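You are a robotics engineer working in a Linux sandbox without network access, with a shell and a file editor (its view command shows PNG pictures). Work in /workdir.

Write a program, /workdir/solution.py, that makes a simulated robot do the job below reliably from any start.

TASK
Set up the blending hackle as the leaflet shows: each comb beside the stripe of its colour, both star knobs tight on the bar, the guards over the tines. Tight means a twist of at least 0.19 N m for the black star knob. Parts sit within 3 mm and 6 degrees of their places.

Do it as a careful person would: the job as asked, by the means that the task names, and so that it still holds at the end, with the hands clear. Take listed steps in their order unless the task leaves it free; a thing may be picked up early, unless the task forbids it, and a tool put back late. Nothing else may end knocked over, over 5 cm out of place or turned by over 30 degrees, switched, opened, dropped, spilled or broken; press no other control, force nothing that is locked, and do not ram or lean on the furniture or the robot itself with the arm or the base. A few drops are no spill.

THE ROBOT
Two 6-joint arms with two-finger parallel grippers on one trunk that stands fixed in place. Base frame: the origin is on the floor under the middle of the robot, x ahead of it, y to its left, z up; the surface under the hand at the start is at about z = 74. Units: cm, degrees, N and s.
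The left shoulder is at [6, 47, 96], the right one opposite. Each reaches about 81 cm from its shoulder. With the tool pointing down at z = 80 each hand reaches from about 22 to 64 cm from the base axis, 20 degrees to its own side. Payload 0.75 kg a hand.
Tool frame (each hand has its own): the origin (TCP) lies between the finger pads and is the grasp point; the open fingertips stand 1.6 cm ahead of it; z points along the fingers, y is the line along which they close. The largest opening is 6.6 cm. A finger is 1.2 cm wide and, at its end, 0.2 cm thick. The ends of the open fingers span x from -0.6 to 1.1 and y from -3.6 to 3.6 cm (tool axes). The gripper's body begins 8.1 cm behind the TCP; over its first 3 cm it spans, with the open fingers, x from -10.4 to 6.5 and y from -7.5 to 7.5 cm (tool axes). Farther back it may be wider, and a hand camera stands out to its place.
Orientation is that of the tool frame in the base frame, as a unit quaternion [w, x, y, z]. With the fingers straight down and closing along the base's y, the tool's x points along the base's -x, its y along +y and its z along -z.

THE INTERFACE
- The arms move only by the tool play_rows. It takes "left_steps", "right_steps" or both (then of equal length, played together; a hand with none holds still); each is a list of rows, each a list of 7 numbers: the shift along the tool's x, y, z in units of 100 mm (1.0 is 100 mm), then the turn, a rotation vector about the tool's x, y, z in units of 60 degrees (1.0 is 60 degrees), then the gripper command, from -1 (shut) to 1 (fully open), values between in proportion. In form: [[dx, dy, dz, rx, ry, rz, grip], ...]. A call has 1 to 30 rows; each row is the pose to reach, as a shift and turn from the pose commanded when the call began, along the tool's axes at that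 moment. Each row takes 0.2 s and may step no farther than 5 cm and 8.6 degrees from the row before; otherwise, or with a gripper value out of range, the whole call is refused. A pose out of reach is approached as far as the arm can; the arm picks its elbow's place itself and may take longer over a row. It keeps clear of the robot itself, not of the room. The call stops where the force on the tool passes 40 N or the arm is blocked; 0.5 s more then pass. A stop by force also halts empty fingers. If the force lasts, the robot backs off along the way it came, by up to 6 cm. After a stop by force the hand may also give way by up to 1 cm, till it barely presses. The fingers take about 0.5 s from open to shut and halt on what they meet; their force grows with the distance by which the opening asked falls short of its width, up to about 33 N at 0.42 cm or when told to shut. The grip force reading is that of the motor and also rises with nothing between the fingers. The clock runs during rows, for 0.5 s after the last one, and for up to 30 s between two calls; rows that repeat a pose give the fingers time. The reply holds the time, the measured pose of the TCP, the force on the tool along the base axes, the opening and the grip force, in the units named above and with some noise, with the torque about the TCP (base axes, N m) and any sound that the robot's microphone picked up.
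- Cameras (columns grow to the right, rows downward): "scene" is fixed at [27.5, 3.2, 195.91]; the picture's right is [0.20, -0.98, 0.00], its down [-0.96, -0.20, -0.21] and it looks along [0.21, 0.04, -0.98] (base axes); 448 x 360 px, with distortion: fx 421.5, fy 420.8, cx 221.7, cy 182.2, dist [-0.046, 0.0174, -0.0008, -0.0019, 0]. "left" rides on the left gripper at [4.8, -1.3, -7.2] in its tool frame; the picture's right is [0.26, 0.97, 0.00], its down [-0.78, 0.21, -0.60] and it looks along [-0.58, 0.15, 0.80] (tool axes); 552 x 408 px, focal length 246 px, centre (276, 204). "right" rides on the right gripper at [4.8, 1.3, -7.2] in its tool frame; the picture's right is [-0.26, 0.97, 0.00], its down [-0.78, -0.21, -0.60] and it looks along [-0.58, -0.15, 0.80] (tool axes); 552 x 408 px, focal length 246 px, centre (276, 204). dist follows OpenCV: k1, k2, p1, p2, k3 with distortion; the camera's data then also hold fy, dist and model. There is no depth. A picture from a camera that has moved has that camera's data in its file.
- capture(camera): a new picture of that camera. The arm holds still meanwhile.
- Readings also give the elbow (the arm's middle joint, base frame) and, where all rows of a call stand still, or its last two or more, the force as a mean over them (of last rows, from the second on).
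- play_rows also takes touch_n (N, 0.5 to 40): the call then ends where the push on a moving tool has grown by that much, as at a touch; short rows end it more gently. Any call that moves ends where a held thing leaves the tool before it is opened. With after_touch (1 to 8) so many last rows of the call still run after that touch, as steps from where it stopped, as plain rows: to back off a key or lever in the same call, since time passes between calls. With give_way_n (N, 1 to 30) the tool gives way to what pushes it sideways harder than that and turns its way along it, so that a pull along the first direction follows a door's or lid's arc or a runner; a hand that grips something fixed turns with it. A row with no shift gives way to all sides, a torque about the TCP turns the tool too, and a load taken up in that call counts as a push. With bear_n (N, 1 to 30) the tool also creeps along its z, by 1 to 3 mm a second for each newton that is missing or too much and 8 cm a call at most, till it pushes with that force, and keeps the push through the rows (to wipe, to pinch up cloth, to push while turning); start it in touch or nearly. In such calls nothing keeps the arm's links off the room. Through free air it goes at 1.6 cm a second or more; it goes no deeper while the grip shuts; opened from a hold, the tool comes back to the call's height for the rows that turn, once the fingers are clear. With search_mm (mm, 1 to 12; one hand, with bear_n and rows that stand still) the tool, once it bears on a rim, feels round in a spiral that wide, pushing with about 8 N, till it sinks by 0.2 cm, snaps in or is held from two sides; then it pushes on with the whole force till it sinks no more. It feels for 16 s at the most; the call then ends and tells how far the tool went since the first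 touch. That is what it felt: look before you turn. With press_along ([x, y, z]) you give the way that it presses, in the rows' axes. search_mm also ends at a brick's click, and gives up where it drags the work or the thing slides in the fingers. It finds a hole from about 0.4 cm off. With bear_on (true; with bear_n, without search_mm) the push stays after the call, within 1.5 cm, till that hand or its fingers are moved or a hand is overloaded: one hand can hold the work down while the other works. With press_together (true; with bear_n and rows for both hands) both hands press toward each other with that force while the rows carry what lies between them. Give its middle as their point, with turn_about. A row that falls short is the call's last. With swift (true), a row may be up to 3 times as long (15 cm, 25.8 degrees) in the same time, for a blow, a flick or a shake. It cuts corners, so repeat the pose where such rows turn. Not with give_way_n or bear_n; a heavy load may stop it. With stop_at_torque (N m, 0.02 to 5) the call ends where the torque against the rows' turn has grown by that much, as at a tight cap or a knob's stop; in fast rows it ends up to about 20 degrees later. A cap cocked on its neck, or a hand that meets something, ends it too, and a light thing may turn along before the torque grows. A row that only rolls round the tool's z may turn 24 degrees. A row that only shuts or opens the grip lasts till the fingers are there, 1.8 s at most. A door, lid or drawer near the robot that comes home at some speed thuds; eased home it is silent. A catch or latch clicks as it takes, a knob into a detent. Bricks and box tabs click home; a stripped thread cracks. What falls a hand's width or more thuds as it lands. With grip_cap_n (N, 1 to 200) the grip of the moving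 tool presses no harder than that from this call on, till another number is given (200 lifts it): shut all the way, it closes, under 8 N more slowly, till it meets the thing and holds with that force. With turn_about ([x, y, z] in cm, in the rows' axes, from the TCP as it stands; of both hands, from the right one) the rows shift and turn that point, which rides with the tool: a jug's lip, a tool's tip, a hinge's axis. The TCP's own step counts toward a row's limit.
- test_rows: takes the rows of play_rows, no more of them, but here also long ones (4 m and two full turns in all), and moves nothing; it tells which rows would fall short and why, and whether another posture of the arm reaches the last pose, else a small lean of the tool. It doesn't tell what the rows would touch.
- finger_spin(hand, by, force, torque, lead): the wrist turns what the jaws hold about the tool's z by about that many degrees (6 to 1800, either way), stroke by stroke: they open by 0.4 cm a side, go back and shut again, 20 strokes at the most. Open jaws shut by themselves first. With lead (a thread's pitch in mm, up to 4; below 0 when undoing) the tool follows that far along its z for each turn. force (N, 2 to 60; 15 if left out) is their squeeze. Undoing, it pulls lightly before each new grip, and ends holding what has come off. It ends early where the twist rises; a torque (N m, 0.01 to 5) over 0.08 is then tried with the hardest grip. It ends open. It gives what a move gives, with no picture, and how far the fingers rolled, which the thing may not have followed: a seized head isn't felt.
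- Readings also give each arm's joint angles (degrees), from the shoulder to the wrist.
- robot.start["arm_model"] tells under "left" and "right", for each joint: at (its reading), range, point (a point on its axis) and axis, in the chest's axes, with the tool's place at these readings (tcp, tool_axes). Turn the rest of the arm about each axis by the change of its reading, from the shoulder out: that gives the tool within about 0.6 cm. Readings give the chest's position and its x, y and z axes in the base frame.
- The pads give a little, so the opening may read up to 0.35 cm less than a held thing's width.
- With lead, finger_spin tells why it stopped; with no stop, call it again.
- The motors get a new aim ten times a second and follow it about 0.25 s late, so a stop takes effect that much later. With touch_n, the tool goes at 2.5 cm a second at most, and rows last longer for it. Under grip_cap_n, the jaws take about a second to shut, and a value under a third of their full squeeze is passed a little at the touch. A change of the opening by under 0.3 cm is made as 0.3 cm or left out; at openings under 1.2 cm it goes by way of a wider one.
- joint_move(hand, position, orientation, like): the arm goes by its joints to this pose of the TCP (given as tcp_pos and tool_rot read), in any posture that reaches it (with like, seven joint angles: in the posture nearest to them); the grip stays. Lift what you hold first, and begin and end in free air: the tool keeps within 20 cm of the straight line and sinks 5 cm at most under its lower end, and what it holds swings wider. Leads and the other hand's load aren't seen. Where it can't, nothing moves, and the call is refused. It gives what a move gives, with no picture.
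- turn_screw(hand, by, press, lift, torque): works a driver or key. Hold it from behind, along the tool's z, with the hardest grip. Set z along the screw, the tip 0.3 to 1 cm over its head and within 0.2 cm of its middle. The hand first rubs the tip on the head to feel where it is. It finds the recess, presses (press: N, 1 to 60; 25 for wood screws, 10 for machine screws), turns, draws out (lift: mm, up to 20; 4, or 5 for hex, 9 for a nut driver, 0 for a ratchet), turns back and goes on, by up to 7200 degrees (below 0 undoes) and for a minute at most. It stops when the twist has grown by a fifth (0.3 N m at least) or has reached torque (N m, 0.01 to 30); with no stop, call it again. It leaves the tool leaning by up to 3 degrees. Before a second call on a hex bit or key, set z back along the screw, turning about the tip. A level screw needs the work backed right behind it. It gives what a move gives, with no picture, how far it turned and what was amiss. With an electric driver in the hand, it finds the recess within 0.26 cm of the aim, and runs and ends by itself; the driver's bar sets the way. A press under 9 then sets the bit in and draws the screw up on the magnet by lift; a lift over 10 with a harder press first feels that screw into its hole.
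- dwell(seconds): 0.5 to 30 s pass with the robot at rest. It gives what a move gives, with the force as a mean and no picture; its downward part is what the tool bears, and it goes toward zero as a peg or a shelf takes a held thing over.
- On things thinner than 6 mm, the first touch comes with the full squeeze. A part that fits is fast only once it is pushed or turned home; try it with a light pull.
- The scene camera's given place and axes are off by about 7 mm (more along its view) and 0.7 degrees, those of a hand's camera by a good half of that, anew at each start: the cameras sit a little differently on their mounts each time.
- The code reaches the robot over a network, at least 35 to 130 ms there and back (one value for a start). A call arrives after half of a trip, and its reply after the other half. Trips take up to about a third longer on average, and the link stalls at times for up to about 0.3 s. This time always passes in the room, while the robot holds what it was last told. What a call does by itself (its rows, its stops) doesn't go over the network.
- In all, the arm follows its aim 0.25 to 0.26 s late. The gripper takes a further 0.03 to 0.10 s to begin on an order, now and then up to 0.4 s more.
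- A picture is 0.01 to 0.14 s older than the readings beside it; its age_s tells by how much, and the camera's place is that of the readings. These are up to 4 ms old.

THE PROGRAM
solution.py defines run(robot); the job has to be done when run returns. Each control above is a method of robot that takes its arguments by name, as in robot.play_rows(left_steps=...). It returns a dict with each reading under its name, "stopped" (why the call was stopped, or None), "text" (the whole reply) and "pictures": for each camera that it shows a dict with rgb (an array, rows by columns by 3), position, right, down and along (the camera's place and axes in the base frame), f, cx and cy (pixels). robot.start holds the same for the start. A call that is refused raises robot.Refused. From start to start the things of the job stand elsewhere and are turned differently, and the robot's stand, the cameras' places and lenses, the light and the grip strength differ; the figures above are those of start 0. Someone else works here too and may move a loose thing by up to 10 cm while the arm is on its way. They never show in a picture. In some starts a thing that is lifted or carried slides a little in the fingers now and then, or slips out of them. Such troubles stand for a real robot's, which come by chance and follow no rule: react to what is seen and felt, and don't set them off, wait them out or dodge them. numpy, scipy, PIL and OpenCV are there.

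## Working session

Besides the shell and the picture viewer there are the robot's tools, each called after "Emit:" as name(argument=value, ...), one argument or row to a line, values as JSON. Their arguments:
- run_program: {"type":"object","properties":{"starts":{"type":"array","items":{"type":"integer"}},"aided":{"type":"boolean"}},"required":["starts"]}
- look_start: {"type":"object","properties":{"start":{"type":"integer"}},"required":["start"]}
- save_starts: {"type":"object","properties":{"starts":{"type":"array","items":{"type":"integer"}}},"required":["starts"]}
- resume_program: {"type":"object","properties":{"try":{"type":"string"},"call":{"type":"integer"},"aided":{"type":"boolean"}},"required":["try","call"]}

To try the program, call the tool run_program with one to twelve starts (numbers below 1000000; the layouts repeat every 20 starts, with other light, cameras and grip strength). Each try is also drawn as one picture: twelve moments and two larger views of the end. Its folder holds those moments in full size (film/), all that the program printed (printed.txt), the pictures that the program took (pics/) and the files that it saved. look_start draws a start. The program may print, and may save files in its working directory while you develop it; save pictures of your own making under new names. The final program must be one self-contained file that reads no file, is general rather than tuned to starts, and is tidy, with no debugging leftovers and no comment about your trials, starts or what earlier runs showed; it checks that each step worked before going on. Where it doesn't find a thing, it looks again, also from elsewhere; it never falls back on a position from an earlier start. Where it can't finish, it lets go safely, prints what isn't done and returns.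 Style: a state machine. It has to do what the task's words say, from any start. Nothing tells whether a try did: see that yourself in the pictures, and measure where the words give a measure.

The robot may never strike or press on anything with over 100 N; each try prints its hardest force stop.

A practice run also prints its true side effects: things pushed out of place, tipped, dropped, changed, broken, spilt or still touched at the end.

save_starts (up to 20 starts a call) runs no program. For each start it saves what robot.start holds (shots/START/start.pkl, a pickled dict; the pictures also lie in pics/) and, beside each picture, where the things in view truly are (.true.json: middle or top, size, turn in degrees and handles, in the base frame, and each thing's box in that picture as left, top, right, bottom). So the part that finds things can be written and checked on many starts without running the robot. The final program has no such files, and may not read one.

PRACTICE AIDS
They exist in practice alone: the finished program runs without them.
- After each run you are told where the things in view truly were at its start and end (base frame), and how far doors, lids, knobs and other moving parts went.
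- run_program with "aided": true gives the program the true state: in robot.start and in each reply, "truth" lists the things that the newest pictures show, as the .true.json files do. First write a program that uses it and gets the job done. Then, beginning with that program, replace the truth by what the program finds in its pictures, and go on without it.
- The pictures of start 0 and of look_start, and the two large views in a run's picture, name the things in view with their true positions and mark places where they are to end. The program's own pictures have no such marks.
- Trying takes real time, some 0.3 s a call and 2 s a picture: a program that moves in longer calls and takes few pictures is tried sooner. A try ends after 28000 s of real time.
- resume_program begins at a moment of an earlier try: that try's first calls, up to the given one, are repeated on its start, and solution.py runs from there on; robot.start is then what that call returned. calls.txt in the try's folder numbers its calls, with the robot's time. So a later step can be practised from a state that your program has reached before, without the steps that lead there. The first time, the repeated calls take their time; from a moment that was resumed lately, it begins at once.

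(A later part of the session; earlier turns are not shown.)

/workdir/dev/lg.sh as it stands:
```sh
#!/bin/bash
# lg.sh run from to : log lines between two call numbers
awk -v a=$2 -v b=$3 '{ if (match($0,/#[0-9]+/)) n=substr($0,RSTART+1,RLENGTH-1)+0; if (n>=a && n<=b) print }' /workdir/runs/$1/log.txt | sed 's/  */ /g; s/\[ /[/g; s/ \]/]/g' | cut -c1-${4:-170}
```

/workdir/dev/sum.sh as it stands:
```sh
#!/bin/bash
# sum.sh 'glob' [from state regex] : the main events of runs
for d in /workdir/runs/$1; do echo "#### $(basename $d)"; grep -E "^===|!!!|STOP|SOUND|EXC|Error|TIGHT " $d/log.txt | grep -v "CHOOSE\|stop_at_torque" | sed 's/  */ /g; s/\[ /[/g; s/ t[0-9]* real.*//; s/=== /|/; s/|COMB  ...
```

Emit:
run_program(
  starts=[100,102,103,104,111,112,113,114,115,116,117,118],
)

```text
start 100: the program ran to its end; ended at 1882 s after 967 calls; force stops 1, the hardest at 40 N; side effects: none; picture: runs/025_start100/film.png
truly, at the start (base frame, cm): hackle block middle [55.4, -0.4, 76.8], turned -6.0 degrees; fine blue comb middle [67.7, 37.6, 79.2], turned 63.0 degrees; fine blue comb middle [56.2, 35.3, 79.2], turned 127.0 degrees; fine blue comb middle [43.9, 28.5, 79.2], turned -96.0 degrees; fine blue comb middle [65.0, 26.8, 79.2], turned -91.0 degrees; coarse red comb middle [62.3, 34.9, 79.2], turned -95.0 degrees; coarse red comb middle [49.0, 38.6, 79.2], turned -115.0 degrees; coarse red comb middle [49.7, 28.6, 79.2], turned 145.0 degrees; coarse red comb middle [40.5, 36.9, 79.2], turned 72.0 degrees; clamp bar middle [53.7, -22.5, 75.9], turned -8.0 degrees; tine guard middle [53.0, -28.5, 76.6], turned -8.0 degrees; tine guard middle [51.5, -32.9, 76.6], turned -8.0 degrees; black star knob middle [37.7, -40.6, 75.5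], turned 33.0 degrees; black star knob middle [43.0, -37.0, 75.5], turned -31.0 degrees
truly, at the end (base frame, cm): hackle block middle [40.3, 1.8, 76.8], turned -91.0 degrees; fine blue comb middle [42.2, 8.5, 81.0], turned -91.0 degrees; fine blue comb middle [42.0, -0.5, 81.0], turned 89.0 degrees; fine blue comb middle [41.9, -5.0, 81.0], turned -91.0 degrees; fine blue comb middle [42.1, 4.0, 81.0], turned -91.0 degrees; coarse red comb middle [38.8, 8.6, 81.0], turned -91.0 degrees; coarse red comb middle [38.5, -0.3, 81.0], turned 89.0 degrees; coarse red comb middle [38.6, 4.2, 81.0], turned 89.0 degrees; coarse red comb middle [38.4, -4.9, 81.0], turned 88.0 degrees; clamp bar middle [40.4, 1.9, 78.2], turned 89.0 degrees; tine guard middle [38.6, 1.6, 85.0], turned 89.0 degrees; tine guard middle [42.0, 1.9, 85.0], turned 89.0 degrees; black star knob middle [40.0, -10.4, 79.7], turned 6.0 degrees; black star knob middle [40.6, 14.0, 79.7], turned -107.0 degrees; hackle bar tray middle [52.6, -31.0, 74.6], turned -98.0 degrees; hackle comb tray middle [53.3, 35.4, 74.6], turned -93.0 degrees
tighten: the knob is not tight yet
The hackle is set up.

start 102: the program ran to its end; ended at 1646 s after 965 calls; force stops 1, the hardest at 40 N; side effects: none; picture: runs/025_start102/film.png
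truly, at the start (base frame, cm): hackle block middle [54.4, 2.8, 76.8], turned -165.0 degrees; fine blue comb middle [63.6, 38.5, 79.2], turned 171.0 degrees; fine blue comb middle [57.7, 26.6, 79.2], turned 125.0 degrees; fine blue comb middle [50.0, 18.6, 79.2], turned -3.0 degrees; fine blue comb middle [67.4, 18.6, 79.2], turned -82.0 degrees; coarse red comb middle [64.0, 27.6, 79.2], turned -92.0 degrees; coarse red comb middle [55.6, 34.9, 79.2], turned -170.0 degrees; coarse red comb middle [62.6, 19.5, 79.2], turned -12.0 degrees; coarse red comb middle [50.6, 29.8, 79.2], turned -21.0 degrees; clamp bar middle [57.0, -26.8, 75.9], turned -13.0 degrees; tine guard middle [62.7, -32.0, 76.5], turned 170.0 degrees; tine guard middle [54.4, -38.0, 76.6], turned -13.0 degrees; black star knob middle [40.4, -39.8, 75.5], turned -103.0 degrees; black star knob middle [58.0, -43.8, 75.5], turned -23.0 degrees; hackle bar tray middle [55.1, -35.1, 74.6], turned -103.0 degrees
truly, at the end (base frame, cm): hackle block middle [40.7, -2.5, 76.8], turned -83.0 degrees; fine blue comb middle [43.3, -8.9, 81.0], turned -82.0 degrees; fine blue comb middle [41.5, 4.4, 81.0], turned -82.0 degrees; coarse red comb middle [38.6, -0.4, 81.0], turned -82.0 degrees; coarse red comb middle [39.3, -4.9, 81.0], turned 97.0 degrees; coarse red comb middle [38.1, 4.0, 81.0], turned -82.0 degrees; coarse red comb middle [39.9, -9.4, 81.0], turned -82.0 degrees; clamp bar middle [40.7, -2.5, 78.2], turned 98.0 degrees; tine guard middle [39.0, -2.5, 85.0], turned -82.0 degrees; tine guard middle [42.3, -2.1, 85.0], turned 99.0 degrees; black star knob middle [39.1, 9.6, 79.7], turned 173.0 degrees; black star knob middle [42.2, -14.6, 79.7], turned 35.0 degrees; hackle comb tray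 middle [53.2, 26.9, 74.6], turned -87.0 degrees; hackle bar tray middle [55.1, -35.1, 74.6], turned -103.0 degrees
stage: the fingers did not get the knob
guard: the guard does not sit in its place
guard: the guard does not sit in its place
The hackle is set up.

start 103: the program ran to its end; ended at 1348 s after 777 calls; force stops 0; side effects: none; picture: runs/025_start103/film.png
truly, at the start (base frame, cm): hackle block middle [52.0, 1.2, 76.8], turned -85.0 degrees; fine blue comb middle [55.2, 37.1, 79.2], turned -17.0 degrees; fine blue comb middle [45.3, 33.7, 79.2], turned -66.0 degrees; fine blue comb middle [33.8, 32.9, 79.2], turned -41.0 degrees; fine blue comb middle [53.7, 26.3, 79.2], turned 175.0 degrees; coarse red comb middle [54.5, 32.7, 79.2], turned 154.0 degrees; coarse red comb middle [51.3, 42.0, 79.2], turned 1.0 degrees; coarse red comb middle [44.1, 27.8, 79.2], turned -67.0 degrees; coarse red comb middle [36.4, 37.8, 79.2], turned 77.0 degrees; clamp bar middle [50.7, -24.8, 75.9], turned 2.0 degrees; tine guard middle [50.9, -30.8, 76.6], turned 2.0 degrees; tine guard middle [51.0, -36.3, 76.6], turned 2.0 degrees; black star knob middle [35.8, -42.4, 75.5], turned 25.0 degrees; black star knob middle [52.4, -40.8, 75.5], turned -4.0 degrees; hackle bar tray middle [50.9, -33.3, 74.6], turned -88.0 degrees; hackle comb tray middle [48.2, 34.5, 74.6], turned -100.0 degrees
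truly, at the end (base frame, cm): hackle block middle [41.7, 0.9, 76.8], turned -94.0 degrees; fine blue comb middle [42.9, -5.9, 81.0], turned -94.0 degrees; fine blue comb middle [43.3, -1.4, 81.0], turned -94.0 degrees; fine blue comb middle [43.8, 7.5, 81.0], turned 86.0 degrees; coarse red comb middle [40.5, 7.8, 81.0], turned 86.0 degrees; coarse red comb middle [40.1, 3.3, 81.0], turned -94.0 degrees; coarse red comb middle [39.8, -1.1, 81.0], turned -94.0 degrees; coarse red comb middle [39.6, -5.7, 81.0], turned 86.0 degrees; clamp bar middle [41.7, 1.0, 78.2], turned 86.0 degrees; tine guard middle [40.0, 1.2, 85.0], turned 87.0 degrees; tine guard middle [43.4, 0.9, 85.0], turned 87.0 degrees; black star knob middle [42.5, 13.1, 79.7], turned -26.0 degrees; black star knob middle [40.8, -11.2, 79.7], turned 50.0 degrees; hackle comb tray middle [48.2, 34.5, 74.6], turned -100.0 degrees; hackle bar tray middle [50.9, -33.3, 74.6], turned -88.0 degrees
guard: the guard does not sit in its place
The hackle is set up.

start 104: the program ran to its end; ended at 318 s after 178 calls; force stops 0; side effects: hackle comb0 is still touched; picture: runs/025_start104/film.png
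truly, at the start (base frame, cm): hackle block middle [51.9, 5.6, 76.8], turned -14.0 degrees; fine blue comb middle [55.2, 42.9, 79.2], turned -180.0 degrees; fine blue comb middle [50.8, 35.3, 79.2], turned -119.0 degrees; fine blue comb middle [32.5, 29.4, 79.2], turned 96.0 degrees; fine blue comb middle [60.4, 24.7, 79.2], turned -18.0 degrees; coarse red comb middle [59.1, 29.9, 79.2], turned -44.0 degrees; coarse red comb middle [40.7, 40.0, 79.2], turned -163.0 degrees; coarse red comb middle [41.6, 24.5, 79.2], turned 84.0 degrees; coarse red comb middle [35.0, 35.3, 79.2], turned 89.0 degrees; clamp bar middle [52.6, -23.1, 75.9], turned 11.0 degrees; tine guard middle [49.2, -31.1, 76.6], turned -6.0 degrees; tine guard middle [43.5, -35.9, 76.5], turned 178.0 degrees; black star knob middle [34.4, -47.6, 75.3], turned -178.0 degrees; black star knob middle [45.5, -42.7, 75.5], turned -156.0 degrees; hackle bar tray middle [48.9, -33.6, 74.6], turned -96.0 degrees; hackle comb tray middle [46.7, 32.0, 74.6], turned -93.0 degrees
truly, at the end (base frame, cm): hackle block middle [38.1, -0.4, 76.8], turned -82.0 degrees; fine blue comb middle [54.1, 43.1, 79.8], turned 177.0 degrees; fine blue comb middle [40.1, -2.5, 81.0], turned 98.0 degrees; fine blue comb middle [40.6, -6.9, 81.0], turned 98.0 degrees; fine blue comb middle [60.5, 24.7, 79.2], turned -18.0 degrees; coarse red comb middle [59.1, 29.9, 79.2], turned -45.0 degrees; coarse red comb middle [40.7, 40.1, 79.2], turned -164.0 degrees; coarse red comb middle [41.6, 24.5, 79.2], turned 84.0 degrees; coarse red comb middle [35.0, 35.3, 79.2], turned 88.0 degrees; clamp bar middle [52.6, -23.1, 75.9], turned 11.0 degrees; tine guard middle [49.2, -31.1, 76.6], turned -6.0 degrees; tine guard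 middle [43.5, -35.9, 76.5], turned 178.0 degrees; black star knob middle [34.4, -47.6, 75.3], turned -178.0 degrees; hackle comb tray middle [46.7, 32.0, 74.6], turned -93.0 degrees; hackle bar tray middle [48.9, -33.6, 74.6], turned -96.0 degrees
comb: something is in the left hand's way
EXC IndexError('list index out of range')

start 111: the program ran to its end; ended at 1347 s after 726 calls; force stops 0; side effects: none; picture: runs/025_start111/film.png
truly, at the start (base frame, cm): hackle block middle [41.7, -5.2, 76.8], turned -29.0 degrees; fine blue comb middle [51.2, 41.4, 79.2], turned 152.0 degrees; fine blue comb middle [41.4, 37.5, 79.2], turned 66.0 degrees; fine blue comb middle [36.9, 26.3, 79.2], turned 64.0 degrees; fine blue comb middle [51.3, 27.3, 79.2], turned 167.0 degrees; coarse red comb middle [48.5, 33.1, 79.2], turned 8.0 degrees; coarse red comb middle [38.1, 44.8, 79.2], turned 18.0 degrees; coarse red comb middle [45.5, 26.7, 79.2], turned 106.0 degrees; coarse red comb middle [31.6, 30.0, 79.2], turned -93.0 degrees; clamp bar middle [42.3, -26.5, 75.9], turned -5.0 degrees; tine guard middle [39.1, -32.4, 76.6], turned 1.0 degrees; tine guard middle [39.2, -37.9, 76.6], turned 1.0 degrees; black star knob middle [33.9, -46.0, 75.5], turned 120.0 degrees; black star knob middle [47.1, -42.3, 75.5], turned -111.0 degrees; hackle bar tray middle [39.2, -34.9, 74.6], turned -89.0 degrees; hackle comb tray middle [38.9, 35.0, 74.6], turned -83.0 degrees
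truly, at the end (base frame, cm): hackle block middle [36.2, -3.2, 76.8], turned -71.0 degrees; fine blue comb middle [37.2, -0.5, 81.0], turned 108.0 degrees; fine blue comb middle [40.0, -9.1, 81.0], turned -71.0 degrees; fine blue comb middle [38.6, -4.8, 81.0], turned 109.0 degrees; fine blue comb middle [35.7, 3.7, 81.0], turned 109.0 degrees; coarse red comb middle [32.4, 2.6, 81.0], turned -72.0 degrees; coarse red comb middle [35.3, -5.9, 81.0], turned -70.0 degrees; coarse red comb middle [33.9, -1.6, 81.0], turned 109.0 degrees; coarse red comb middle [36.7, -10.1, 81.0], turned -72.0 degrees; clamp bar middle [36.3, -3.2, 78.2], turned 108.0 degrees; tine guard middle [34.6, -3.9, 85.0], turned 109.0 degrees; tine guard middle [37.9, -2.7, 85.0], turned 109.0 degrees; black star knob middle [32.4, 8.4, 79.7], turned -3.0 degrees; black star knob middle [40.1, -14.8, 79.7], turned -84.0 degrees; hackle bar tray middle [39.2, -34.9, 74.6], turned -89.0 degrees; hackle comb tray middle [38.9, 35.0, 74.6], turned -83.0 degrees
The hackle is set up.

start 112: the program ran to its end; ended at 1394 s after 780 calls; force stops 0; side effects: none; picture: runs/025_start112/film.png
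truly, at the start (base frame, cm): hackle block middle [47.9, -4.6, 76.8], turned -148.0 degrees; fine blue comb middle [54.9, 39.2, 79.2], turned 40.0 degrees; fine blue comb middle [41.1, 27.9, 79.2], turned 21.0 degrees; fine blue comb middle [31.8, 23.3, 79.2], turned 48.0 degrees; fine blue comb middle [57.0, 25.8, 79.2], turned 136.0 degrees; coarse red comb middle [53.1, 31.3, 79.2], turned 130.0 degrees; coarse red comb middle [41.7, 36.1, 79.2], turned -118.0 degrees; coarse red comb middle [47.0, 25.2, 79.2], turned 82.0 degrees; coarse red comb middle [37.4, 34.1, 79.2], turned -94.0 degrees; clamp bar middle [41.4, -19.4, 74.6], turned -169.0 degrees; tine guard middle [47.5, -31.2, 76.6], turned -2.0 degrees; tine guard middle [44.5, -41.7, 76.6], turned -5.0 degrees; black star knob middle [29.5, -42.8, 75.5], turned 72.0 degrees; black star knob middle [35.3, -45.2, 75.5], turned -169.0 degrees; hackle comb tray middle [44.3, 29.3, 74.6], turned -90.0 degrees; hackle bar tray middle [44.7, -38.7, 74.6], turned -95.0 degrees
truly, at the end (base frame, cm): hackle block middle [36.5, -1.1, 76.8], turned -102.0 degrees; fine blue comb middle [37.8, -3.6, 81.0], turned -102.0 degrees; fine blue comb middle [36.9, -8.0, 81.0], turned 79.0 degrees; fine blue comb middle [39.6, 5.2, 81.0], turned 78.0 degrees; coarse red comb middle [36.2, 5.9, 81.0], turned 78.0 degrees; coarse red comb middle [34.4, -3.0, 81.0], turned 78.0 degrees; coarse red comb middle [35.4, 1.5, 81.0], turned 78.0 degrees; coarse red comb middle [33.5, -7.3, 81.0], turned -102.0 degrees; clamp bar middle [36.6, -1.1, 78.2], turned -101.0 degrees; tine guard middle [34.8, -0.7, 85.0], turned 79.0 degrees; tine guard middle [38.3, -1.2, 85.0], turned 79.0 degrees; black star knob middle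 [39.0, 10.9, 79.7], turned -153.0 degrees; black star knob middle [34.1, -13.0, 79.7], turned -51.0 degrees; hackle bar tray middle [44.7, -38.7, 74.6], turned -95.0 degrees; hackle comb tray middle [44.3, 29.3, 74.6], turned -90.0 degrees
guard: the guard does not sit in its place
The hackle is set up.

start 113: the program ran to its end; ended at 1470 s after 829 calls; force stops 0; side effects: none; picture: runs/025_start113/film.png
truly, at the start (base frame, cm): hackle block middle [48.4, -13.9, 76.8], turned -178.0 degrees; fine blue comb middle [63.2, 37.5, 79.2], turned -172.0 degrees; fine blue comb middle [47.4, 31.0, 79.2], turned 32.0 degrees; fine blue comb middle [44.1, 21.2, 79.2], turned -19.0 degrees; fine blue comb middle [64.4, 24.2, 79.2], turned 74.0 degrees; coarse red comb middle [56.4, 25.5, 79.2], turned 159.0 degrees; coarse red comb middle [51.5, 36.8, 79.2], turned 100.0 degrees; coarse red comb middle [54.7, 18.9, 79.2], turned 67.0 degrees; coarse red comb middle [40.5, 29.7, 79.2], turned 16.0 degrees; clamp bar middle [45.2, -24.1, 75.9], turned -178.0 degrees; tine guard middle [48.1, -33.0, 76.6], turned 5.0 degrees; tine guard middle [48.6, -38.5, 76.6], turned 5.0 degrees; black star knob middle [43.4, -50.5, 75.1], turned -56.0 degrees; black star knob middle [57.4, -41.8, 75.5], turned 143.0 degrees; hackle bar tray middle [48.4, -35.5, 74.6], turned -85.0 degrees; hackle comb tray middle [49.4, 26.4, 74.6], turned -87.0 degrees
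truly, at the end (base frame, cm): hackle block middle [39.1, -4.8, 76.8], turned 104.0 degrees; fine blue comb middle [36.9, -3.0, 81.0], turned 104.0 degrees; fine blue comb middle [39.1, -11.7, 81.0], turned -76.0 degrees; fine blue comb middle [38.0, -7.4, 81.0], turned -76.0 degrees; fine blue comb middle [35.7, 1.3, 81.0], turned 104.0 degrees; coarse red comb middle [40.2, -2.2, 81.0], turned 104.0 degrees; coarse red comb middle [41.3, -6.5, 81.0], turned 105.0 degrees; coarse red comb middle [39.1, 2.2, 81.0], turned 104.0 degrees; coarse red comb middle [42.4, -10.9, 81.0], turned -76.0 degrees; clamp bar middle [39.1, -4.8, 78.2], turned -76.0 degrees; tine guard middle [37.4, -5.2, 85.0], turned 105.0 degrees; tine guard middle [40.7, -4.2, 85.0], turned 105.0 degrees; black star knob middle [42.1, -16.6, 79.7], turned 106.0 degrees; black star knob middle [36.1, 7.1, 79.7], turned -27.0 degrees; hackle bar tray middle [48.4, -35.5, 74.6], turned -85.0 degrees; hackle comb tray middle [49.5, 26.4, 74.6], turned -87.0 degrees
knob: the knob lies otherwise than it seemed
The hackle is set up.

start 114: the program ran to its end; ended at 1471 s after 811 calls; force stops 0; side effects: none; picture: runs/025_start114/film.png
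truly, at the start (base frame, cm): hackle block middle [45.4, -8.6, 76.8], turned -45.0 degrees; fine blue comb middle [48.1, 33.9, 79.2], turned -120.0 degrees; fine blue comb middle [37.5, 24.7, 79.2], turned -76.0 degrees; fine blue comb middle [32.3, 14.8, 79.2], turned -55.0 degrees; fine blue comb middle [47.4, 16.2, 79.2], turned 6.0 degrees; coarse red comb middle [48.6, 21.1, 79.2], turned -78.0 degrees; coarse red comb middle [38.6, 33.3, 79.2], turned -176.0 degrees; coarse red comb middle [41.8, 18.8, 79.2], turned -34.0 degrees; coarse red comb middle [32.6, 31.4, 79.2], turned 169.0 degrees; clamp bar middle [44.9, -31.3, 75.9], turned 5.0 degrees; tine guard middle [47.1, -38.8, 76.6], turned 8.0 degrees; tine guard middle [45.9, -42.7, 76.6], turned 5.0 degrees; black star knob middle [34.2, -47.8, 75.5], turned -120.0 degrees; black star knob middle [53.0, -49.9, 75.5], turned -39.0 degrees; hackle bar tray middle [45.6, -39.7, 74.6], turned -85.0 degrees; hackle comb tray middle [42.9, 24.3, 74.6], turned -88.0 degrees
truly, at the end (base frame, cm): hackle block middle [36.9, -6.4, 76.8], turned -67.0 degrees; fine blue comb middle [37.6, -3.6, 81.0], turned 113.0 degrees; fine blue comb middle [41.1, -11.9, 81.0], turned -67.0 degrees; fine blue comb middle [39.3, -7.7, 81.0], turned -67.0 degrees; fine blue comb middle [35.9, 0.5, 81.0], turned -67.0 degrees; coarse red comb middle [32.7, -0.8, 81.0], turned -67.0 degrees; coarse red comb middle [36.2, -9.1, 81.0], turned 113.0 degrees; coarse red comb middle [34.4, -4.9, 81.0], turned -67.0 degrees; coarse red comb middle [37.9, -13.2, 81.0], turned 113.0 degrees; clamp bar middle [36.9, -6.4, 78.2], turned 113.0 degrees; tine guard middle [35.3, -6.9, 85.0], turned 114.0 degrees; tine guard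 middle [38.5, -5.6, 85.0], turned 113.0 degrees; black star knob middle [32.2, 4.9, 79.7], turned 132.0 degrees; black star knob middle [41.7, -17.6, 79.7], turned 111.0 degrees; hackle bar tray middle [45.6, -39.7, 74.6], turned -85.0 degrees; hackle comb tray middle [42.9, 24.3, 74.6], turned -88.0 degrees
guard: the guard does not sit in its place
The hackle is set up.

start 115: the program ran to its end; ended at 1587 s after 920 calls; force stops 1, the hardest at 44 N; side effects: none; picture: runs/025_start115/film.png
truly, at the start (base frame, cm): hackle block middle [42.0, -11.7, 76.8], turned -15.0 degrees; fine blue comb middle [57.1, 32.7, 79.2], turned -27.0 degrees; fine blue comb middle [45.8, 29.6, 79.2], turned 137.0 degrees; fine blue comb middle [33.0, 20.6, 79.2], turned 154.0 degrees; fine blue comb middle [56.0, 22.5, 79.2], turned 123.0 degrees; coarse red comb middle [51.3, 25.2, 79.2], turned 68.0 degrees; coarse red comb middle [41.8, 39.7, 79.2], turned -39.0 degrees; coarse red comb middle [44.5, 19.5, 79.2], turned -85.0 degrees; coarse red comb middle [34.0, 28.8, 79.2], turned -26.0 degrees; clamp bar middle [39.9, -28.6, 75.9], turned 15.0 degrees; tine guard middle [45.4, -35.7, 76.6], turned 1.0 degrees; tine guard middle [50.9, -40.5, 76.5], turned -8.0 degrees; black star knob middle [31.6, -47.3, 75.5], turned 153.0 degrees; black star knob middle [47.1, -47.9, 75.5], turned -91.0 degrees; hackle comb tray middle [43.3, 30.1, 74.6], turned -99.0 degrees; hackle bar tray middle [45.5, -38.2, 74.6], turned -89.0 degrees
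truly, at the end (base frame, cm): hackle block middle [37.0, -4.0, 76.8], turned -69.0 degrees; fine blue comb middle [37.7, -1.2, 81.0], turned -68.0 degrees; fine blue comb middle [41.1, -9.6, 81.0], turned 112.0 degrees; fine blue comb middle [36.1, 2.9, 81.0], turned 112.0 degrees; coarse red comb middle [32.9, 1.7, 81.0], turned 111.0 degrees; coarse red comb middle [37.9, -10.9, 81.0], turned -69.0 degrees; coarse red comb middle [34.6, -2.6, 81.0], turned -69.0 degrees; coarse red comb middle [36.3, -6.7, 81.0], turned -69.0 degrees; clamp bar middle [37.1, -4.0, 78.2], turned 111.0 degrees; tine guard middle [38.4, -3.2, 85.0], turned 112.0 degrees; tine guard middle [35.4, -4.6, 85.0], turned 112.0 degrees; black star knob middle [32.5, 7.4, 79.7], turned 25.0 degrees; black star knob middle [41.5, -15.3, 79.7], turned 3.0 degrees; hackle comb tray middle [43.3, 30.1, 74.6], turned -99.0 degrees; hackle bar tray middle [45.5, -38.2, 74.6], turned -89.0 degrees
comb: the left arm was stopped: stopped in row 8 (left hand): the force on the tool passed its limit at 44 N (the readings are from after the stop); the commanded pose is now the measured one
bar: something is in the right hand's way
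guard: the guard is not where it was
guard: the fingers did not get the guard
guard: the guard is not where it was
guard: the guard is not where it was

start 116: the program ran to its end; ended at 272 s after 155 calls; force stops 0; side effects: none; picture: runs/025_start116/film.png
truly, at the start (base frame, cm): hackle block middle [47.6, 3.4, 76.8], turned 15.0 degrees; fine blue comb middle [60.6, 39.8, 79.2], turned 145.0 degrees; fine blue comb middle [45.3, 35.5, 79.2], turned 175.0 degrees; fine blue comb middle [42.0, 26.2, 79.2], turned 111.0 degrees; fine blue comb middle [57.9, 27.1, 79.2], turned 159.0 degrees; coarse red comb middle [56.6, 33.3, 79.2], turned -99.0 degrees; coarse red comb middle [54.1, 38.5, 79.2], turned -1.0 degrees; coarse red comb middle [49.9, 24.5, 79.2], turned 166.0 degrees; coarse red comb middle [33.9, 34.9, 79.2], turned 129.0 degrees; clamp bar middle [46.4, -21.6, 75.9], turned 7.0 degrees; tine guard middle [48.8, -27.6, 76.6], turned 5.0 degrees; tine guard middle [47.7, -33.0, 76.6], turned 7.0 degrees; black star knob middle [33.1, -43.0, 75.5], turned -5.0 degrees; black star knob middle [50.2, -40.4, 75.5], turned 45.0 degrees; hackle bar tray middle [47.4, -30.0, 74.6], turned -83.0 degrees
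truly, at the end (base frame, cm): hackle block middle [40.3, 4.6, 76.8], turned 77.0 degrees; fine blue comb middle [60.9, 40.7, 79.2], turned 145.0 degrees; fine blue comb middle [37.2, -1.7, 81.0], turned 77.0 degrees; fine blue comb middle [38.2, 2.7, 81.0], turned 77.0 degrees; fine blue comb middle [59.0, 29.7, 78.9], turned 157.0 degrees; coarse red comb middle [59.3, 33.3, 78.9], turned -94.0 degrees; coarse red comb middle [54.1, 38.4, 79.2], turned -1.0 degrees; coarse red comb middle [49.9, 24.5, 79.2], turned 167.0 degrees; coarse red comb middle [33.9, 34.9, 79.2], turned 129.0 degrees; clamp bar middle [46.4, -21.6, 75.9], turned 7.0 degrees; tine guard middle [48.8, -27.6, 76.6], turned 4.0 degrees; tine guard middle [47.7, -33.0, 76.6], turned 7.0 degrees; black star knob middle [35.2, 52.2, 74.9], turned 15.0 degrees; black star knob middle [50.2, -40.4, 75.5], turned 45.0 degrees; hackle comb tray middle [47.7, 34.4, 74.6], turned -97.0 degrees; hackle bar tray middle [47.4, -30.0, 74.6], turned -83.0 degrees
comb: something is in the left hand's way
EXC IndexError('list index out of range')

start 117: the program ran to its end; ended at 443 s after 288 calls; force stops 0; side effects: none; picture: runs/025_start117/film.png
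truly, at the start (base frame, cm): hackle block middle [53.4, -10.8, 76.8], turned 49.0 degrees; fine blue comb middle [68.4, 33.3, 79.2], turned -82.0 degrees; fine blue comb middle [53.4, 26.2, 79.2], turned -86.0 degrees; fine blue comb middle [50.4, 19.3, 79.2], turned -108.0 degrees; fine blue comb middle [66.4, 22.8, 79.2], turned -58.0 degrees; coarse red comb middle [60.0, 27.2, 79.2], turned 115.0 degrees; coarse red comb middle [56.9, 33.7, 79.2], turned 14.0 degrees; coarse red comb middle [57.2, 18.3, 79.2], turned -86.0 degrees; coarse red comb middle [47.6, 28.5, 79.2], turned 66.0 degrees; clamp bar middle [57.5, -35.4, 75.9], turned 178.0 degrees; tine guard middle [54.3, -42.4, 76.6], turned -11.0 degrees; tine guard middle [49.3, -46.7, 76.4], turned -23.0 degrees; black star knob middle [36.9, -50.8, 75.5], turned 19.0 degrees; black star knob middle [54.6, -55.1, 75.5], turned -160.0 degrees; hackle bar tray middle [53.8, -44.9, 74.6], turned -101.0 degrees
truly, at the end (base frame, cm): hackle block middle [38.9, -3.8, 76.8], turned 89.0 degrees; fine blue comb middle [37.3, -1.6, 81.0], turned -91.0 degrees; fine blue comb middle [37.1, -10.6, 81.0], turned -91.0 degrees; fine blue comb middle [37.2, -6.1, 81.0], turned -91.0 degrees; fine blue comb middle [37.4, 2.9, 81.0], turned -91.0 degrees; coarse red comb middle [59.6, 27.1, 79.2], turned 118.0 degrees; coarse red comb middle [40.6, -6.2, 81.0], turned -91.0 degrees; coarse red comb middle [57.3, 18.3, 79.2], turned -87.0 degrees; coarse red comb middle [40.5, -10.6, 81.0], turned 89.0 degrees; clamp bar middle [57.5, -35.4, 75.9], turned 178.0 degrees; tine guard middle [54.3, -42.4, 76.6], turned -11.0 degrees; tine guard middle [49.3, -46.7, 76.4], turned -23.0 degrees; black star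 knob middle [54.6, -55.1, 75.5], turned -160.0 degrees; hackle comb tray middle [53.5, 26.2, 74.6], turned -87.0 degrees; hackle leaflet middle [86.8, -5.1, 87.3], turned -95.0 degrees; hackle bar tray middle [53.9, -44.9, 74.6], turned -101.0 degrees
comb: something is in the left hand's way
EXC IndexError('list index out of range')

start 118: the program ran to its end; ended at 1583 s after 1012 calls; force stops 1, the hardest at 40 N; side effects: none; picture: runs/025_start118/film.png
truly, at the start (base frame, cm): hackle block middle [51.3, 4.1, 76.8], turned -21.0 degrees; fine blue comb middle [66.6, 39.7, 79.2], turned 105.0 degrees; fine blue comb middle [53.3, 31.9, 79.2], turned -90.0 degrees; fine blue comb middle [41.9, 21.4, 79.2], turned 149.0 degrees; fine blue comb middle [58.5, 23.5, 79.2], turned 96.0 degrees; coarse red comb middle [59.9, 28.9, 79.2], turned 2.0 degrees; coarse red comb middle [56.4, 37.3, 79.2], turned 69.0 degrees; coarse red comb middle [53.2, 24.4, 79.2], turned -92.0 degrees; coarse red comb middle [42.1, 32.7, 79.2], turned 111.0 degrees; clamp bar middle [53.2, -24.0, 75.9], turned 0.0 degrees; tine guard middle [53.2, -30.0, 76.6], turned 0.0 degrees; tine guard middle [57.3, -35.8, 76.4], turned 163.0 degrees; black star knob middle [39.1, -37.4, 75.5], turned 66.0 degrees; hackle bar tray middle [53.2, -32.5, 74.6], turned -90.0 degrees
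truly, at the end (base frame, cm): hackle block middle [48.7, 1.3, 76.8], turned -53.0 degrees; fine blue comb middle [45.9, 7.8, 81.0], turned 127.0 degrees; fine blue comb middle [54.1, -3.0, 81.0], turned 127.0 degrees; fine blue comb middle [51.3, 0.6, 81.0], turned 127.0 degrees; fine blue comb middle [48.7, 4.1, 81.0], turned 127.0 degrees; coarse red comb middle [43.0, 5.5, 81.0], turned -53.0 degrees; coarse red comb middle [48.5, -1.6, 81.0], turned -53.0 degrees; coarse red comb middle [45.8, 1.9, 81.0], turned -53.0 degrees; coarse red comb middle [51.2, -5.2, 81.0], turned 127.0 degrees; clamp bar middle [48.1, 1.5, 80.3], turned 127.0 degrees; tine guard middle [53.2, -30.0, 76.6], turned 0.0 degrees; tine guard middle [57.3, -35.8, 76.4], turned 163.0 degrees; black star knob middle [40.3, 52.0, 74.9], turned 149.0 degrees; black star knob middle [57.7, -43.7, 75.5], turned -43.0 degrees; hackle comb tray middle [53.3, 31.9, 74.6], turned -91.0 degrees; hackle bar tray middle [53.2, -32.5, 74.6], turned -90.0 degrees
bar: the right arm was stopped: stopped in row 5 (right hand): the held thing left the tool; the commanded pose is now the measured one
bar: the right arm was stopped: stopped in row 5 (right hand): the held thing left the tool; the commanded pose is now the measured one
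bar: the right arm was stopped: stopped in row 3 (right hand): the held thing left the tool; the commanded pose is now the measured one
bar: the right arm was stopped: stopped in row 3 (left hand): the held thing left the tool; the commanded pose is now the measured one
choose: no bar is to be seen
survey: the block is not where it was
```

```bash
cd /workdir && dev/sum.sh '025_*' 70; tail -25 runs/025_start104/log.txt | cut -c1-170; for s in 116 117; do grep -B8 "!!! comb" runs/025_start$s/log.txt | cut -c1-170; done
```

```text
#### 025_start100
|STAGE #16 |STAGE #29 t43 #55 STOP play_rows {} clock: 113.3 t60 #70 STOP play_rows {} clock: 140.3 t75 t91 t104 #112 STOP play_rows {} clock: 206.2 t121 #133 STOP play_rows {} clock: 243.1 t138 t155 #166 STOP play_rows {} clock: 300.9 t171 t188 c188 c209 c227 c247 c266 c284 c307 c327 |BAR #345 |BAR #358 |KNOB #391 |TIGHTEN #411  tighten #576l share 0.97 n 104 TIGHT strokes 2 height 0.08 |KNOB #583 |TIGHTEN #603  tighten #878r share 0.75 n 77 TIGHT strokes 2 height 0.11 !!! tighten: the knob is not tight yet |TIGHTEN #885  tighten #897r share 0.75 n 77 TIGHT strokes 2 height 0.08 |GUARD #903 |GUARD #933 |INSPECT #954 |FINISH #966 !!! The hackle is set up. 
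#### 025_start102
|STAGE #16 !!! stage: the fingers did not get the knob |RECOVER #22 |SURVEY #23 |STAGE #46 |STAGE #59 t73 t91 #99 STOP play_rows {} clock: 199.1 t109 t125 t145 t163 t178 c178 c208 c232 c254 c266 c284 c302 c322 c340 |BAR #358 |BAR #372 |KNOB #421 |TIGHTEN #453  tighten #612l share 0.94 n 101 TIGHT strokes 2 height 0.06 |KNOB #619 |TIGHTEN #646  tighten #810r share 0.75 n 80 TIGHT strokes 2 height -0.01 |GUARD #816 !!! guard: the guard does not sit in its place |RECOVER #837 |SURVEY #837 |GUARD #858 !!! guard: the guard does not sit in its place |RECOVER #884 |SURVEY #884 |GUARD #905 |GUARD #933 |INSPECT #954 |FINISH #964 !!! The hackle is set up. 
#### 025_start103
|STAGE #16 |STAGE #30 t44 t60 t79 t92 c92 c112 c130 c148 c170 c190 c215 c235 |BAR #253 |BAR #266 |KNOB #296 |TIGHTEN #321  tighten #480l share 0.96 n 93 TIGHT strokes 2 height 0.10 |KNOB #486 |TIGHTEN #512  tighten #671r share 0.72 n 75 TIGHT strokes 2 height 0.07 |GUARD #677 |GUARD #702 !!! guard: the guard does not sit in its place |RECOVER #723 |SURVEY #723 |GUARD #744 |INSPECT #763 |FINISH #776 !!! The hackle is set up. 
#### 025_start104
|STAGE #16 |STAGE #30 t44 t58 t72 t91 t104 t123 c123 c142 c161 !!! comb: something is in the left hand's way |RECOVER #173 IndexError: list index out of range !!! EXC IndexError('list index out of range') 
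#### 025_start111
|STAGE #16 |STAGE #30 t44 t59 t79 c79 c105 c123 c145 c163 c181 c205 c223 |BAR #241 |BAR #255 |KNOB #282 |TIGHTEN #301  tighten #465l share 0.83 n 90 TIGHT strokes 2 height 0.07 |KNOB #472 |TIGHTEN #489  tighten #654r share 0.77 n 86 TIGHT strokes 2 height 0.01 |GUARD #660 |GUARD #683 |INSPECT #711 |FINISH #725 !!! The hackle is set up. 
#### 025_start112
|STAGE #16 |STAGE #30 t44 t58 t75 t94 c94 c114 c132 c151 c175 c193 c212 c230 |BAR #248 |BAR #261 |KNOB #292 |TIGHTEN #310  tighten #468l share 0.96 n 102 TIGHT strokes 2 height 0.10 |KNOB #475 #519 STOP play_rows {'touch_n': 1} clock: 908.6 |TIGHTEN #521  tighten #688r share 0.72 n 86 TIGHT strokes 2 height 0.05 |GUARD #696 |GUARD #720 !!! guard: the guard does not sit in its place |RECOVER #744 |SURVEY #744 |INSPECT #765 |FINISH #779 !!! The hackle is set up. 
#### 025_start113
|STAGE #16 |STAGE #30 t44 t62 t82 t97 t117 c117 c138 c161 c181 c199 c224 c244 c262 |BAR #280 |BAR #294 |KNOB #341 |TIGHTEN #372  tighten #539l share 0.93 n 100 TIGHT strokes 2 height 0.05 |KNOB #546 !!! knob: the knob lies otherwise than it seemed |STAGE #549 |KNOB #561 |TIGHTEN #606  tighten #770r share 0.75 n 85 TIGHT strokes 2 height 0.00 |GUARD #777 |GUARD #801 |INSPECT #821 |FINISH #828 !!! The hackle is set up. 
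#### 025_start114
|STAGE #16 |STAGE #30 t44 t63 c63 c82 c100 c119 c137 c162 c180 c200 |BAR #218 |BAR #232 |KNOB #265 |TIGHTEN #309  tighten #476l share 0.82 n 80 TIGHT strokes 2 height 0.02 |KNOB #483 |TIGHTEN #513  tighten #702r share 0.75 n 73 TIGHT strokes 2 height 0.06 |GUARD #708 |GUARD #734 !!! guard: the guard does not sit in its place |RECOVER #760 |SURVEY #760 |GUARD #781 |INSPECT #800 |FINISH #810 !!! The hackle is set up. 
#### 025_start115
|STAGE #16 |STAGE #30 t44 t63 t81 c81 c106 c143 #153 STOP play_rows {} clock: 249.9  lower log failed AttributeError("type object 'L' has no attribute 'attempt'") !!! comb: the left arm was stopped: stopped in row 8 (left hand): the force on the tool passed its limit at 44 |RECOVER #153 |SURVEY #158 c182 c201 c219 c241 c259 c277 |BAR #297 !!! bar: something is in the right hand's way |RECOVER #310 |SURVEY #310 |BAR #331 |KNOB #356 |TIGHTEN #374  tighten #540l share 0.89 n 104 TIGHT strokes 2 height 0.08 |KNOB #546 #588 STOP play_rows {'touch_n': 1} clock: 975.3 |TIGHTEN #590  tighten #750r share 0.65 n 75 TIGHT strokes 2 height 0.08 |GUARD #756 |GUARD #784 |INSPECT #807 |SURVEY #819 |GUARD #840 !!! guard: the guard is not where it was |RECOVER #842 |SURVEY #842 |GUARD #863 !!! guard: the fingers did not get the guard |RECOVER #872 |SURVEY #873 |GUARD #894 !!! guard: the guard is not where it was |RECOVER #896 |SURVEY #896 |GUARD #917 !!! guard: the guard is not where it was |RECOVER #920 
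#### 025_start116
|STAGE #16 |STAGE #30 t44 t61 t81 t100 c100 c122 c140  lower log failed AttributeError("type object 'L' has no attribute 'attempt'") !!! comb: something is in the left hand's way |RECOVER #150 IndexError: list index out of range !!! EXC IndexError('list index out of range') 
#### 025_start117
|STAGE #16 |STAGE #30 t44 t59 t78 t97 t112 c112 c159 c181 c213 c231 c251 c273  lower log failed AttributeError("type object 'L' has no attribute 'attempt'") !!! comb: something is in the left hand's way |RECOVER #283 IndexError: list index out of range !!! EXC IndexError('list index out of range') 
#### 025_start118
|STAGE #16 |STAGE #29 t43 t62 t79 t93 t106 t118 t131 #143 STOP play_rows {} clock: 262.7 t148 t165 t177 t189 t203 #215 STOP play_rows {} clock: 392.5 t220 #232 STOP play_rows {} clock: 421.0 t237 t257 c257 c276 c296 c320 c342 c362 c380 c405 |BAR #423 |BAR #436 |BAR #448 |BAR #460 |BAR #472 |BAR #484 |BAR #496 |BAR #508 |BAR #520 |BAR #532 |BAR #544 |BAR #556 |BAR #568 |BAR #580 |BAR #592 |BAR #604 |BAR #616 |BAR #628 |BAR #640 |BAR #652 |BAR #664 |BAR #676 |BAR #688 |BAR #700 |BAR #712 |BAR #724 |BAR #736 |BAR #748 |BAR #760 |BAR #772 |BAR #784 |BAR #796 |BAR #808 |BAR #820 #826 STOP play_rows {} clock: 1278.0 !!! bar: the right arm was stopped: stopped in row 5 (right hand): the held thing left the tool; the commanded |RECOVER #826 |SURVEY #830 |BAR #851 #860 STOP play_rows {} clock: 1339.3 
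<run_path>.Trouble: something is in the left hand's way

During handling of the above exception, another exception occurred:

Traceback (most recent call last):
  File "solution.py", line 2204, in run
    else: JOB.run()
          ~~~~~~~^^
  File "solution.py", line 1731, in run
    state = self.step(state if count < MOST_STEPS else State.FINISH)
  File "solution.py", line 2189, in _step2
    return _step(s, state)
  File "solution.py", line 1737, in step
    return getattr(self, state.name.lower())()
           ~~~~~~~~~~~~~~~~~~~~~~~~~~~~~~~~~^^
  File "solution.py", line 2039, in recover
    self.let_go()
    ~~~~~~~~~~~^^
  File "solution.py", line 1542, in let_go
    part = arms[0].part
           ~~~~^^^
IndexError: list index out of range

!!! EXC IndexError('list index out of range')
real time 421
    #145 grip l 0.0 -> 0.14 30.1
    #146 t251 l rows 5 tip [60.08 39.39 83.56] miss [-0.22 -0.04 -0.53] lean 6 w 0.14 F [1.1, 0.8, -6.0] 
  see_held #147l share 0.94 n 68 blue comb moved [ 0.   -0.03 -0.07  0.07  0.26  0.19]
    #148 t257 l rows 24 tip [39.02  6.91 94.74] miss [ 0.37 -0.01  0.18] lean 5 w 0.14 F [4.5, -4.2, -2.4] 
  see_held #149l share 0.74 n 48 blue comb moved [0. 0. 0. 0. 0. 0.]
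  see_block #149l share 0.95 n 324 [39.82  4.3  77.6 ] yaw 77 tilt 0 surprise 0 resid [-0.01 -0.    0.01  0.28  0.12  0.  ]
  aim #149l  MISS [-0.09 -0.09 14.16]
  lower log failed AttributeError("type object 'L' has no attribute 'attempt'")
!!! comb: something is in the left hand's way
    #278 grip l 0.0 -> 0.18 33.3
    #279 t425 l rows 5 tip [60.05 27.4  83.61] miss [-0.14  0.1  -0.48] lean 8 w 0.18 F [1.0, -0.1, -6.2] 
  see_held #280l share 1.00 n 83 red comb moved [ 0.   -0.01  0.06  0.25  0.01 -0.04]
    #281 t430 l rows 22 tip [40.79 -1.6  94.67] miss [0.02 0.   0.09] lean 13 w 0.18 F [-8.4, 11.0, -2.3] 
  see_held #282l share 0.72 n 64 red comb moved [0. 0. 0. 0. 0. 0.]
  see_block #282l share 1.00 n 237 [39.05 -3.74 77.6 ] yaw 90 tilt 0 surprise 0 resid [-0.02  0.   -0.03  0.63 -0.08  0.04]
  aim #282l  MISS [ 0.06  0.2  13.43]
  lower log failed AttributeError("type object 'L' has no attribute 'attempt'")
!!! comb: something is in the left hand's way
```

```bash
cd /workdir && dev/lg.sh 025_start116 140 156 170 | grep -v "^ *File\|\^\|Traceback" | head -30;  dev/lg.sh 025_start104 161 180 170 | grep -v "^ *File\|\^\|Traceback" | head -32; dev/lg.sh 025_start115 146 155 170
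```

```text
 see_block #140l share 0.96 n 449 [39.82 4.31 77.6] yaw 77 tilt 0 surprise 0 resid [0.02 0. -0. 0.08 0.14 0.06]
 seated #140l share 0.94 n 63 CONFIRM blue comb True denials 0 views 1 [-0.02 -0.02 0. -0.08 0.06 0.2]
=== CHOOSE #140 t241 real 339
=== COMB #140 t241 real 339
 #141 t245 l rows 16 tip [60.14 39.91 85.75] miss [0. 0.17 -0.03] lean 6 w 3.95 F [2.7, -0.2, 3.0] 
 sight #142l share 0.98 n 59 blue comb [60.32 39.4 81.1] yaw 145 tilt 0 off [0.11 0.17 -0.2 0.11 0.19 0.77]
 #143 grip l 1.6 -> 1.57 0.1
 #144 t248 l rows 6 tip [60.32 39.44 81.13] miss [-0. 0.05 0.03] lean 6 w 1.57 F [2.7, 0.8, 3.4] 
 #145 grip l 0.0 -> 0.14 30.1
 #146 t251 l rows 5 tip [60.08 39.39 83.56] miss [-0.22 -0.04 -0.53] lean 6 w 0.14 F [1.1, 0.8, -6.0] 
 see_held #147l share 0.94 n 68 blue comb moved [0. -0.03 -0.07 0.07 0.26 0.19]
 #148 t257 l rows 24 tip [39.02 6.91 94.74] miss [0.37 -0.01 0.18] lean 5 w 0.14 F [4.5, -4.2, -2.4] 
 see_held #149l share 0.74 n 48 blue comb moved [0. 0. 0. 0. 0. 0.]
 see_block #149l share 0.95 n 324 [39.82 4.3 77.6] yaw 77 tilt 0 surprise 0 resid [-0.01 -0. 0.01 0.28 0.12 0.]
 aim #149l MISS [-0.09 -0.09 14.16]
 lower log failed AttributeError("type object 'L' has no attribute 'attempt'")
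!!! comb: something is in the left hand's way
=== RECOVER #150 t260 real 363
 #151 t266 l rows 27 tip [61. 40.07 81.05] miss [0.49 0.52 0.96] lean 5 w 0.17 F [7.0, -1.0, 26.0] 
 see_held #152l share 0.90 n 65 blue comb moved [0. 0. 0. 0. 0. 0.]
 #153 t268 l rows 7 tip [60.87 40.13 80.96] miss [0.15 0.75 0.23] lean 9 w 0.14 F [5.6, 1.6, 16.7] push [-0.25 -1.34 -0.69] twist 0.04
 #154 grip l 1.6 -> 1.54 0.0
 self.set_down(lambda arm: arm.part.pose @ inverse(arm.hold))
 self.let_go()
 self.rise(arms, 3.5)
 drive({arm: arm.route([arm.nearest(shift(z=height) @ arm.pose)], 1.2) for arm in arms})
 r = _drive(paths, free, **o)
 arm.settle()
 raise Trouble(f"something is in the {self.name} hand's way")
<run_path>.Trouble: something is in the left hand's way
 see_block #161l share 1.00 n 449 [37.53 -0.44 77.6] yaw -83 tilt 0 surprise 0 resid [-0.01 0.01 0.03 0.06 -0.08 -0.01]
 seated #161l share 0.96 n 65 CONFIRM blue comb True denials 0 views 1 [0. 0.02 -0. 0.05 -0.03 0.15]
=== CHOOSE #161 t284 real 374
=== COMB #161 t284 real 374
 #162 t288 l rows 18 tip [54.32 42.93 85.68] miss [-0.02 -0.06 0.07] lean 6 w 3.99 F [1.7, 0.2, 3.1] 
 sight #163l share 1.00 n 57 blue comb [54.84 42.97 81.2] yaw 1 tilt 1 off [0.03 -0.02 0.07 -0.75 0.37 -0.19]
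 #164 grip l 1.6 -> 1.61 0.1
 #165 t292 l rows 6 tip [54.81 42.95 81.15] miss [-0.03 -0.02 -0.05] lean 6 w 1.61 F [1.0, -0.3, 2.8] 
 #166 grip l 0.0 -> 0.14 24.4
 #167 t294 l rows 5 tip [54.65 42.98 83.82] miss [-0.18 0.03 -0.31] lean 5 w 0.14 F [2.2, -0.9, -4.8] 
 see_held #168l share 0.97 n 72 blue comb moved [-0.02 0.02 -0.07 -0.21 0.08 -0.07]
 #169 t301 l rows 26 tip [39.19 1.99 94.41] miss [0.28 -0.01 -0.09] lean 6 w 0.14 F [-1.7, 1.8, -0.7] 
 see_held #170l share 0.76 n 58 blue comb moved [0. 0. 0. 0. 0. 0.]
 see_block #170l share 1.00 n 335 [37.54 -0.44 77.6] yaw -82 tilt 0 surprise 0 resid [0.02 0.01 0. 0.28 -0.26 0.04]
 aim #170l MISS [-0.23 0.46 13.34]
 #171 t304 l rows 10 tip [39.52 1.33 84.23] miss [0.26 -0.05 0.95] lean 6 w 0.17 F [2.8, -1.5, 14.3] 
 see_held #172l share 0.59 n 45 blue comb moved [-0.02 0.03 -0. 0.06 0.06 0.39]
 see_block #172l share 0.97 n 364 [37.54 -0.44 77.6] yaw -82 tilt 0 surprise 0 resid [0.01 -0. -0.03 0.11 0.07 -0.]
 aim #172l MISS [0.37 -0.07 3.19]
 lower LOWER blue comb attempt 0 [0.41 -0.47 3.13]
!!! comb: something is in the left hand's way
=== RECOVER #173 t306 real 403
 #174 t312 l rows 30 tip [56.2 43.39 81.59] miss [0.71 0.26 0.92] lean 7 w 0.14 F [0.1, -1.5, 28.2] 
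 see_held #175l share 0.95 n 82 blue comb moved [0. 0. 0. 0. 0. 0.]
 #176 t316 l rows 12 tip [55.98 43.63 81.51] miss [0.48 0.75 0.7] lean 20 w 0.17 F [5.6, 1.1, 23.0] push [0.38 -2.18 -5.2] twist 0.21
 #177 grip l 1.6 -> 1.57 0.0
 self.set_down(lambda arm: arm.part.pose @ inverse(arm.hold))
 self.let_go()
 self.rise(arms, 3.5)
 drive({arm: arm.route([arm.nearest(shift(z=height) @ arm.pose)], 1.2) for arm in arms})
 r = _drive(paths, free, **o)
 arm.settle()
 #146 grip l 1.6 -> 1.57 0.0
 #147 t239 l rows 7 tip [56.44 32.56 80.93] miss [-0.15 -0.09 -0.08] lean 6 w 1.57 F [-2.8, 0.4, 2.1] 
 #148 grip l 0.0 -> 0.14 33.0
 #149 t242 l rows 5 tip [56.36 32.58 83.61] miss [-0.08 0.01 -0.3] lean 6 w 0.14 F [1.7, 0.4, -5.7] 
 see_held #150l share 1.00 n 75 blue comb moved [0.03 0. 0.07 0.07 -0.23 -0.15]
 #151 t247 l rows 24 tip [37.35 -1.11 94.34] miss [0.15 0.01 0.] lean 6 w 0.14 F [-9.5, 14.9, -4.5] 
 see_held #152l share 0.75 n 55 blue comb moved [0. 0. 0. 0. 0. 0.]
 see_block #152l share 1.00 n 258 [36.49 -3.92 77.6] yaw -68 tilt 0 surprise 0 resid [0.01 0. -0.02 0.15 -0.02 -0.06]
 aim #152l MISS [0.09 0.05 11.59]
#153 STOP play_rows {} clock: 249.9
 lower log failed AttributeError("type object 'L' has no attribute 'attempt'")
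!!! comb: the left arm was stopped: stopped in row 8 (left hand): the force on the tool passed its limit at 44 N (the readings are from after the stop); the commanded pos
=== RECOVER #153 t250 real 360
 #154 t256 l rows 26 tip [56.64 32.57 81.82] miss [0.06 -0.1 -0.36] lean 6 w 0.14 F [1.4, -0.8, 3.9] 
 see_held #155l share 0.97 n 65 blue comb moved [-0.16 -0.06 0.41 0.04 2.57 0.89]
```

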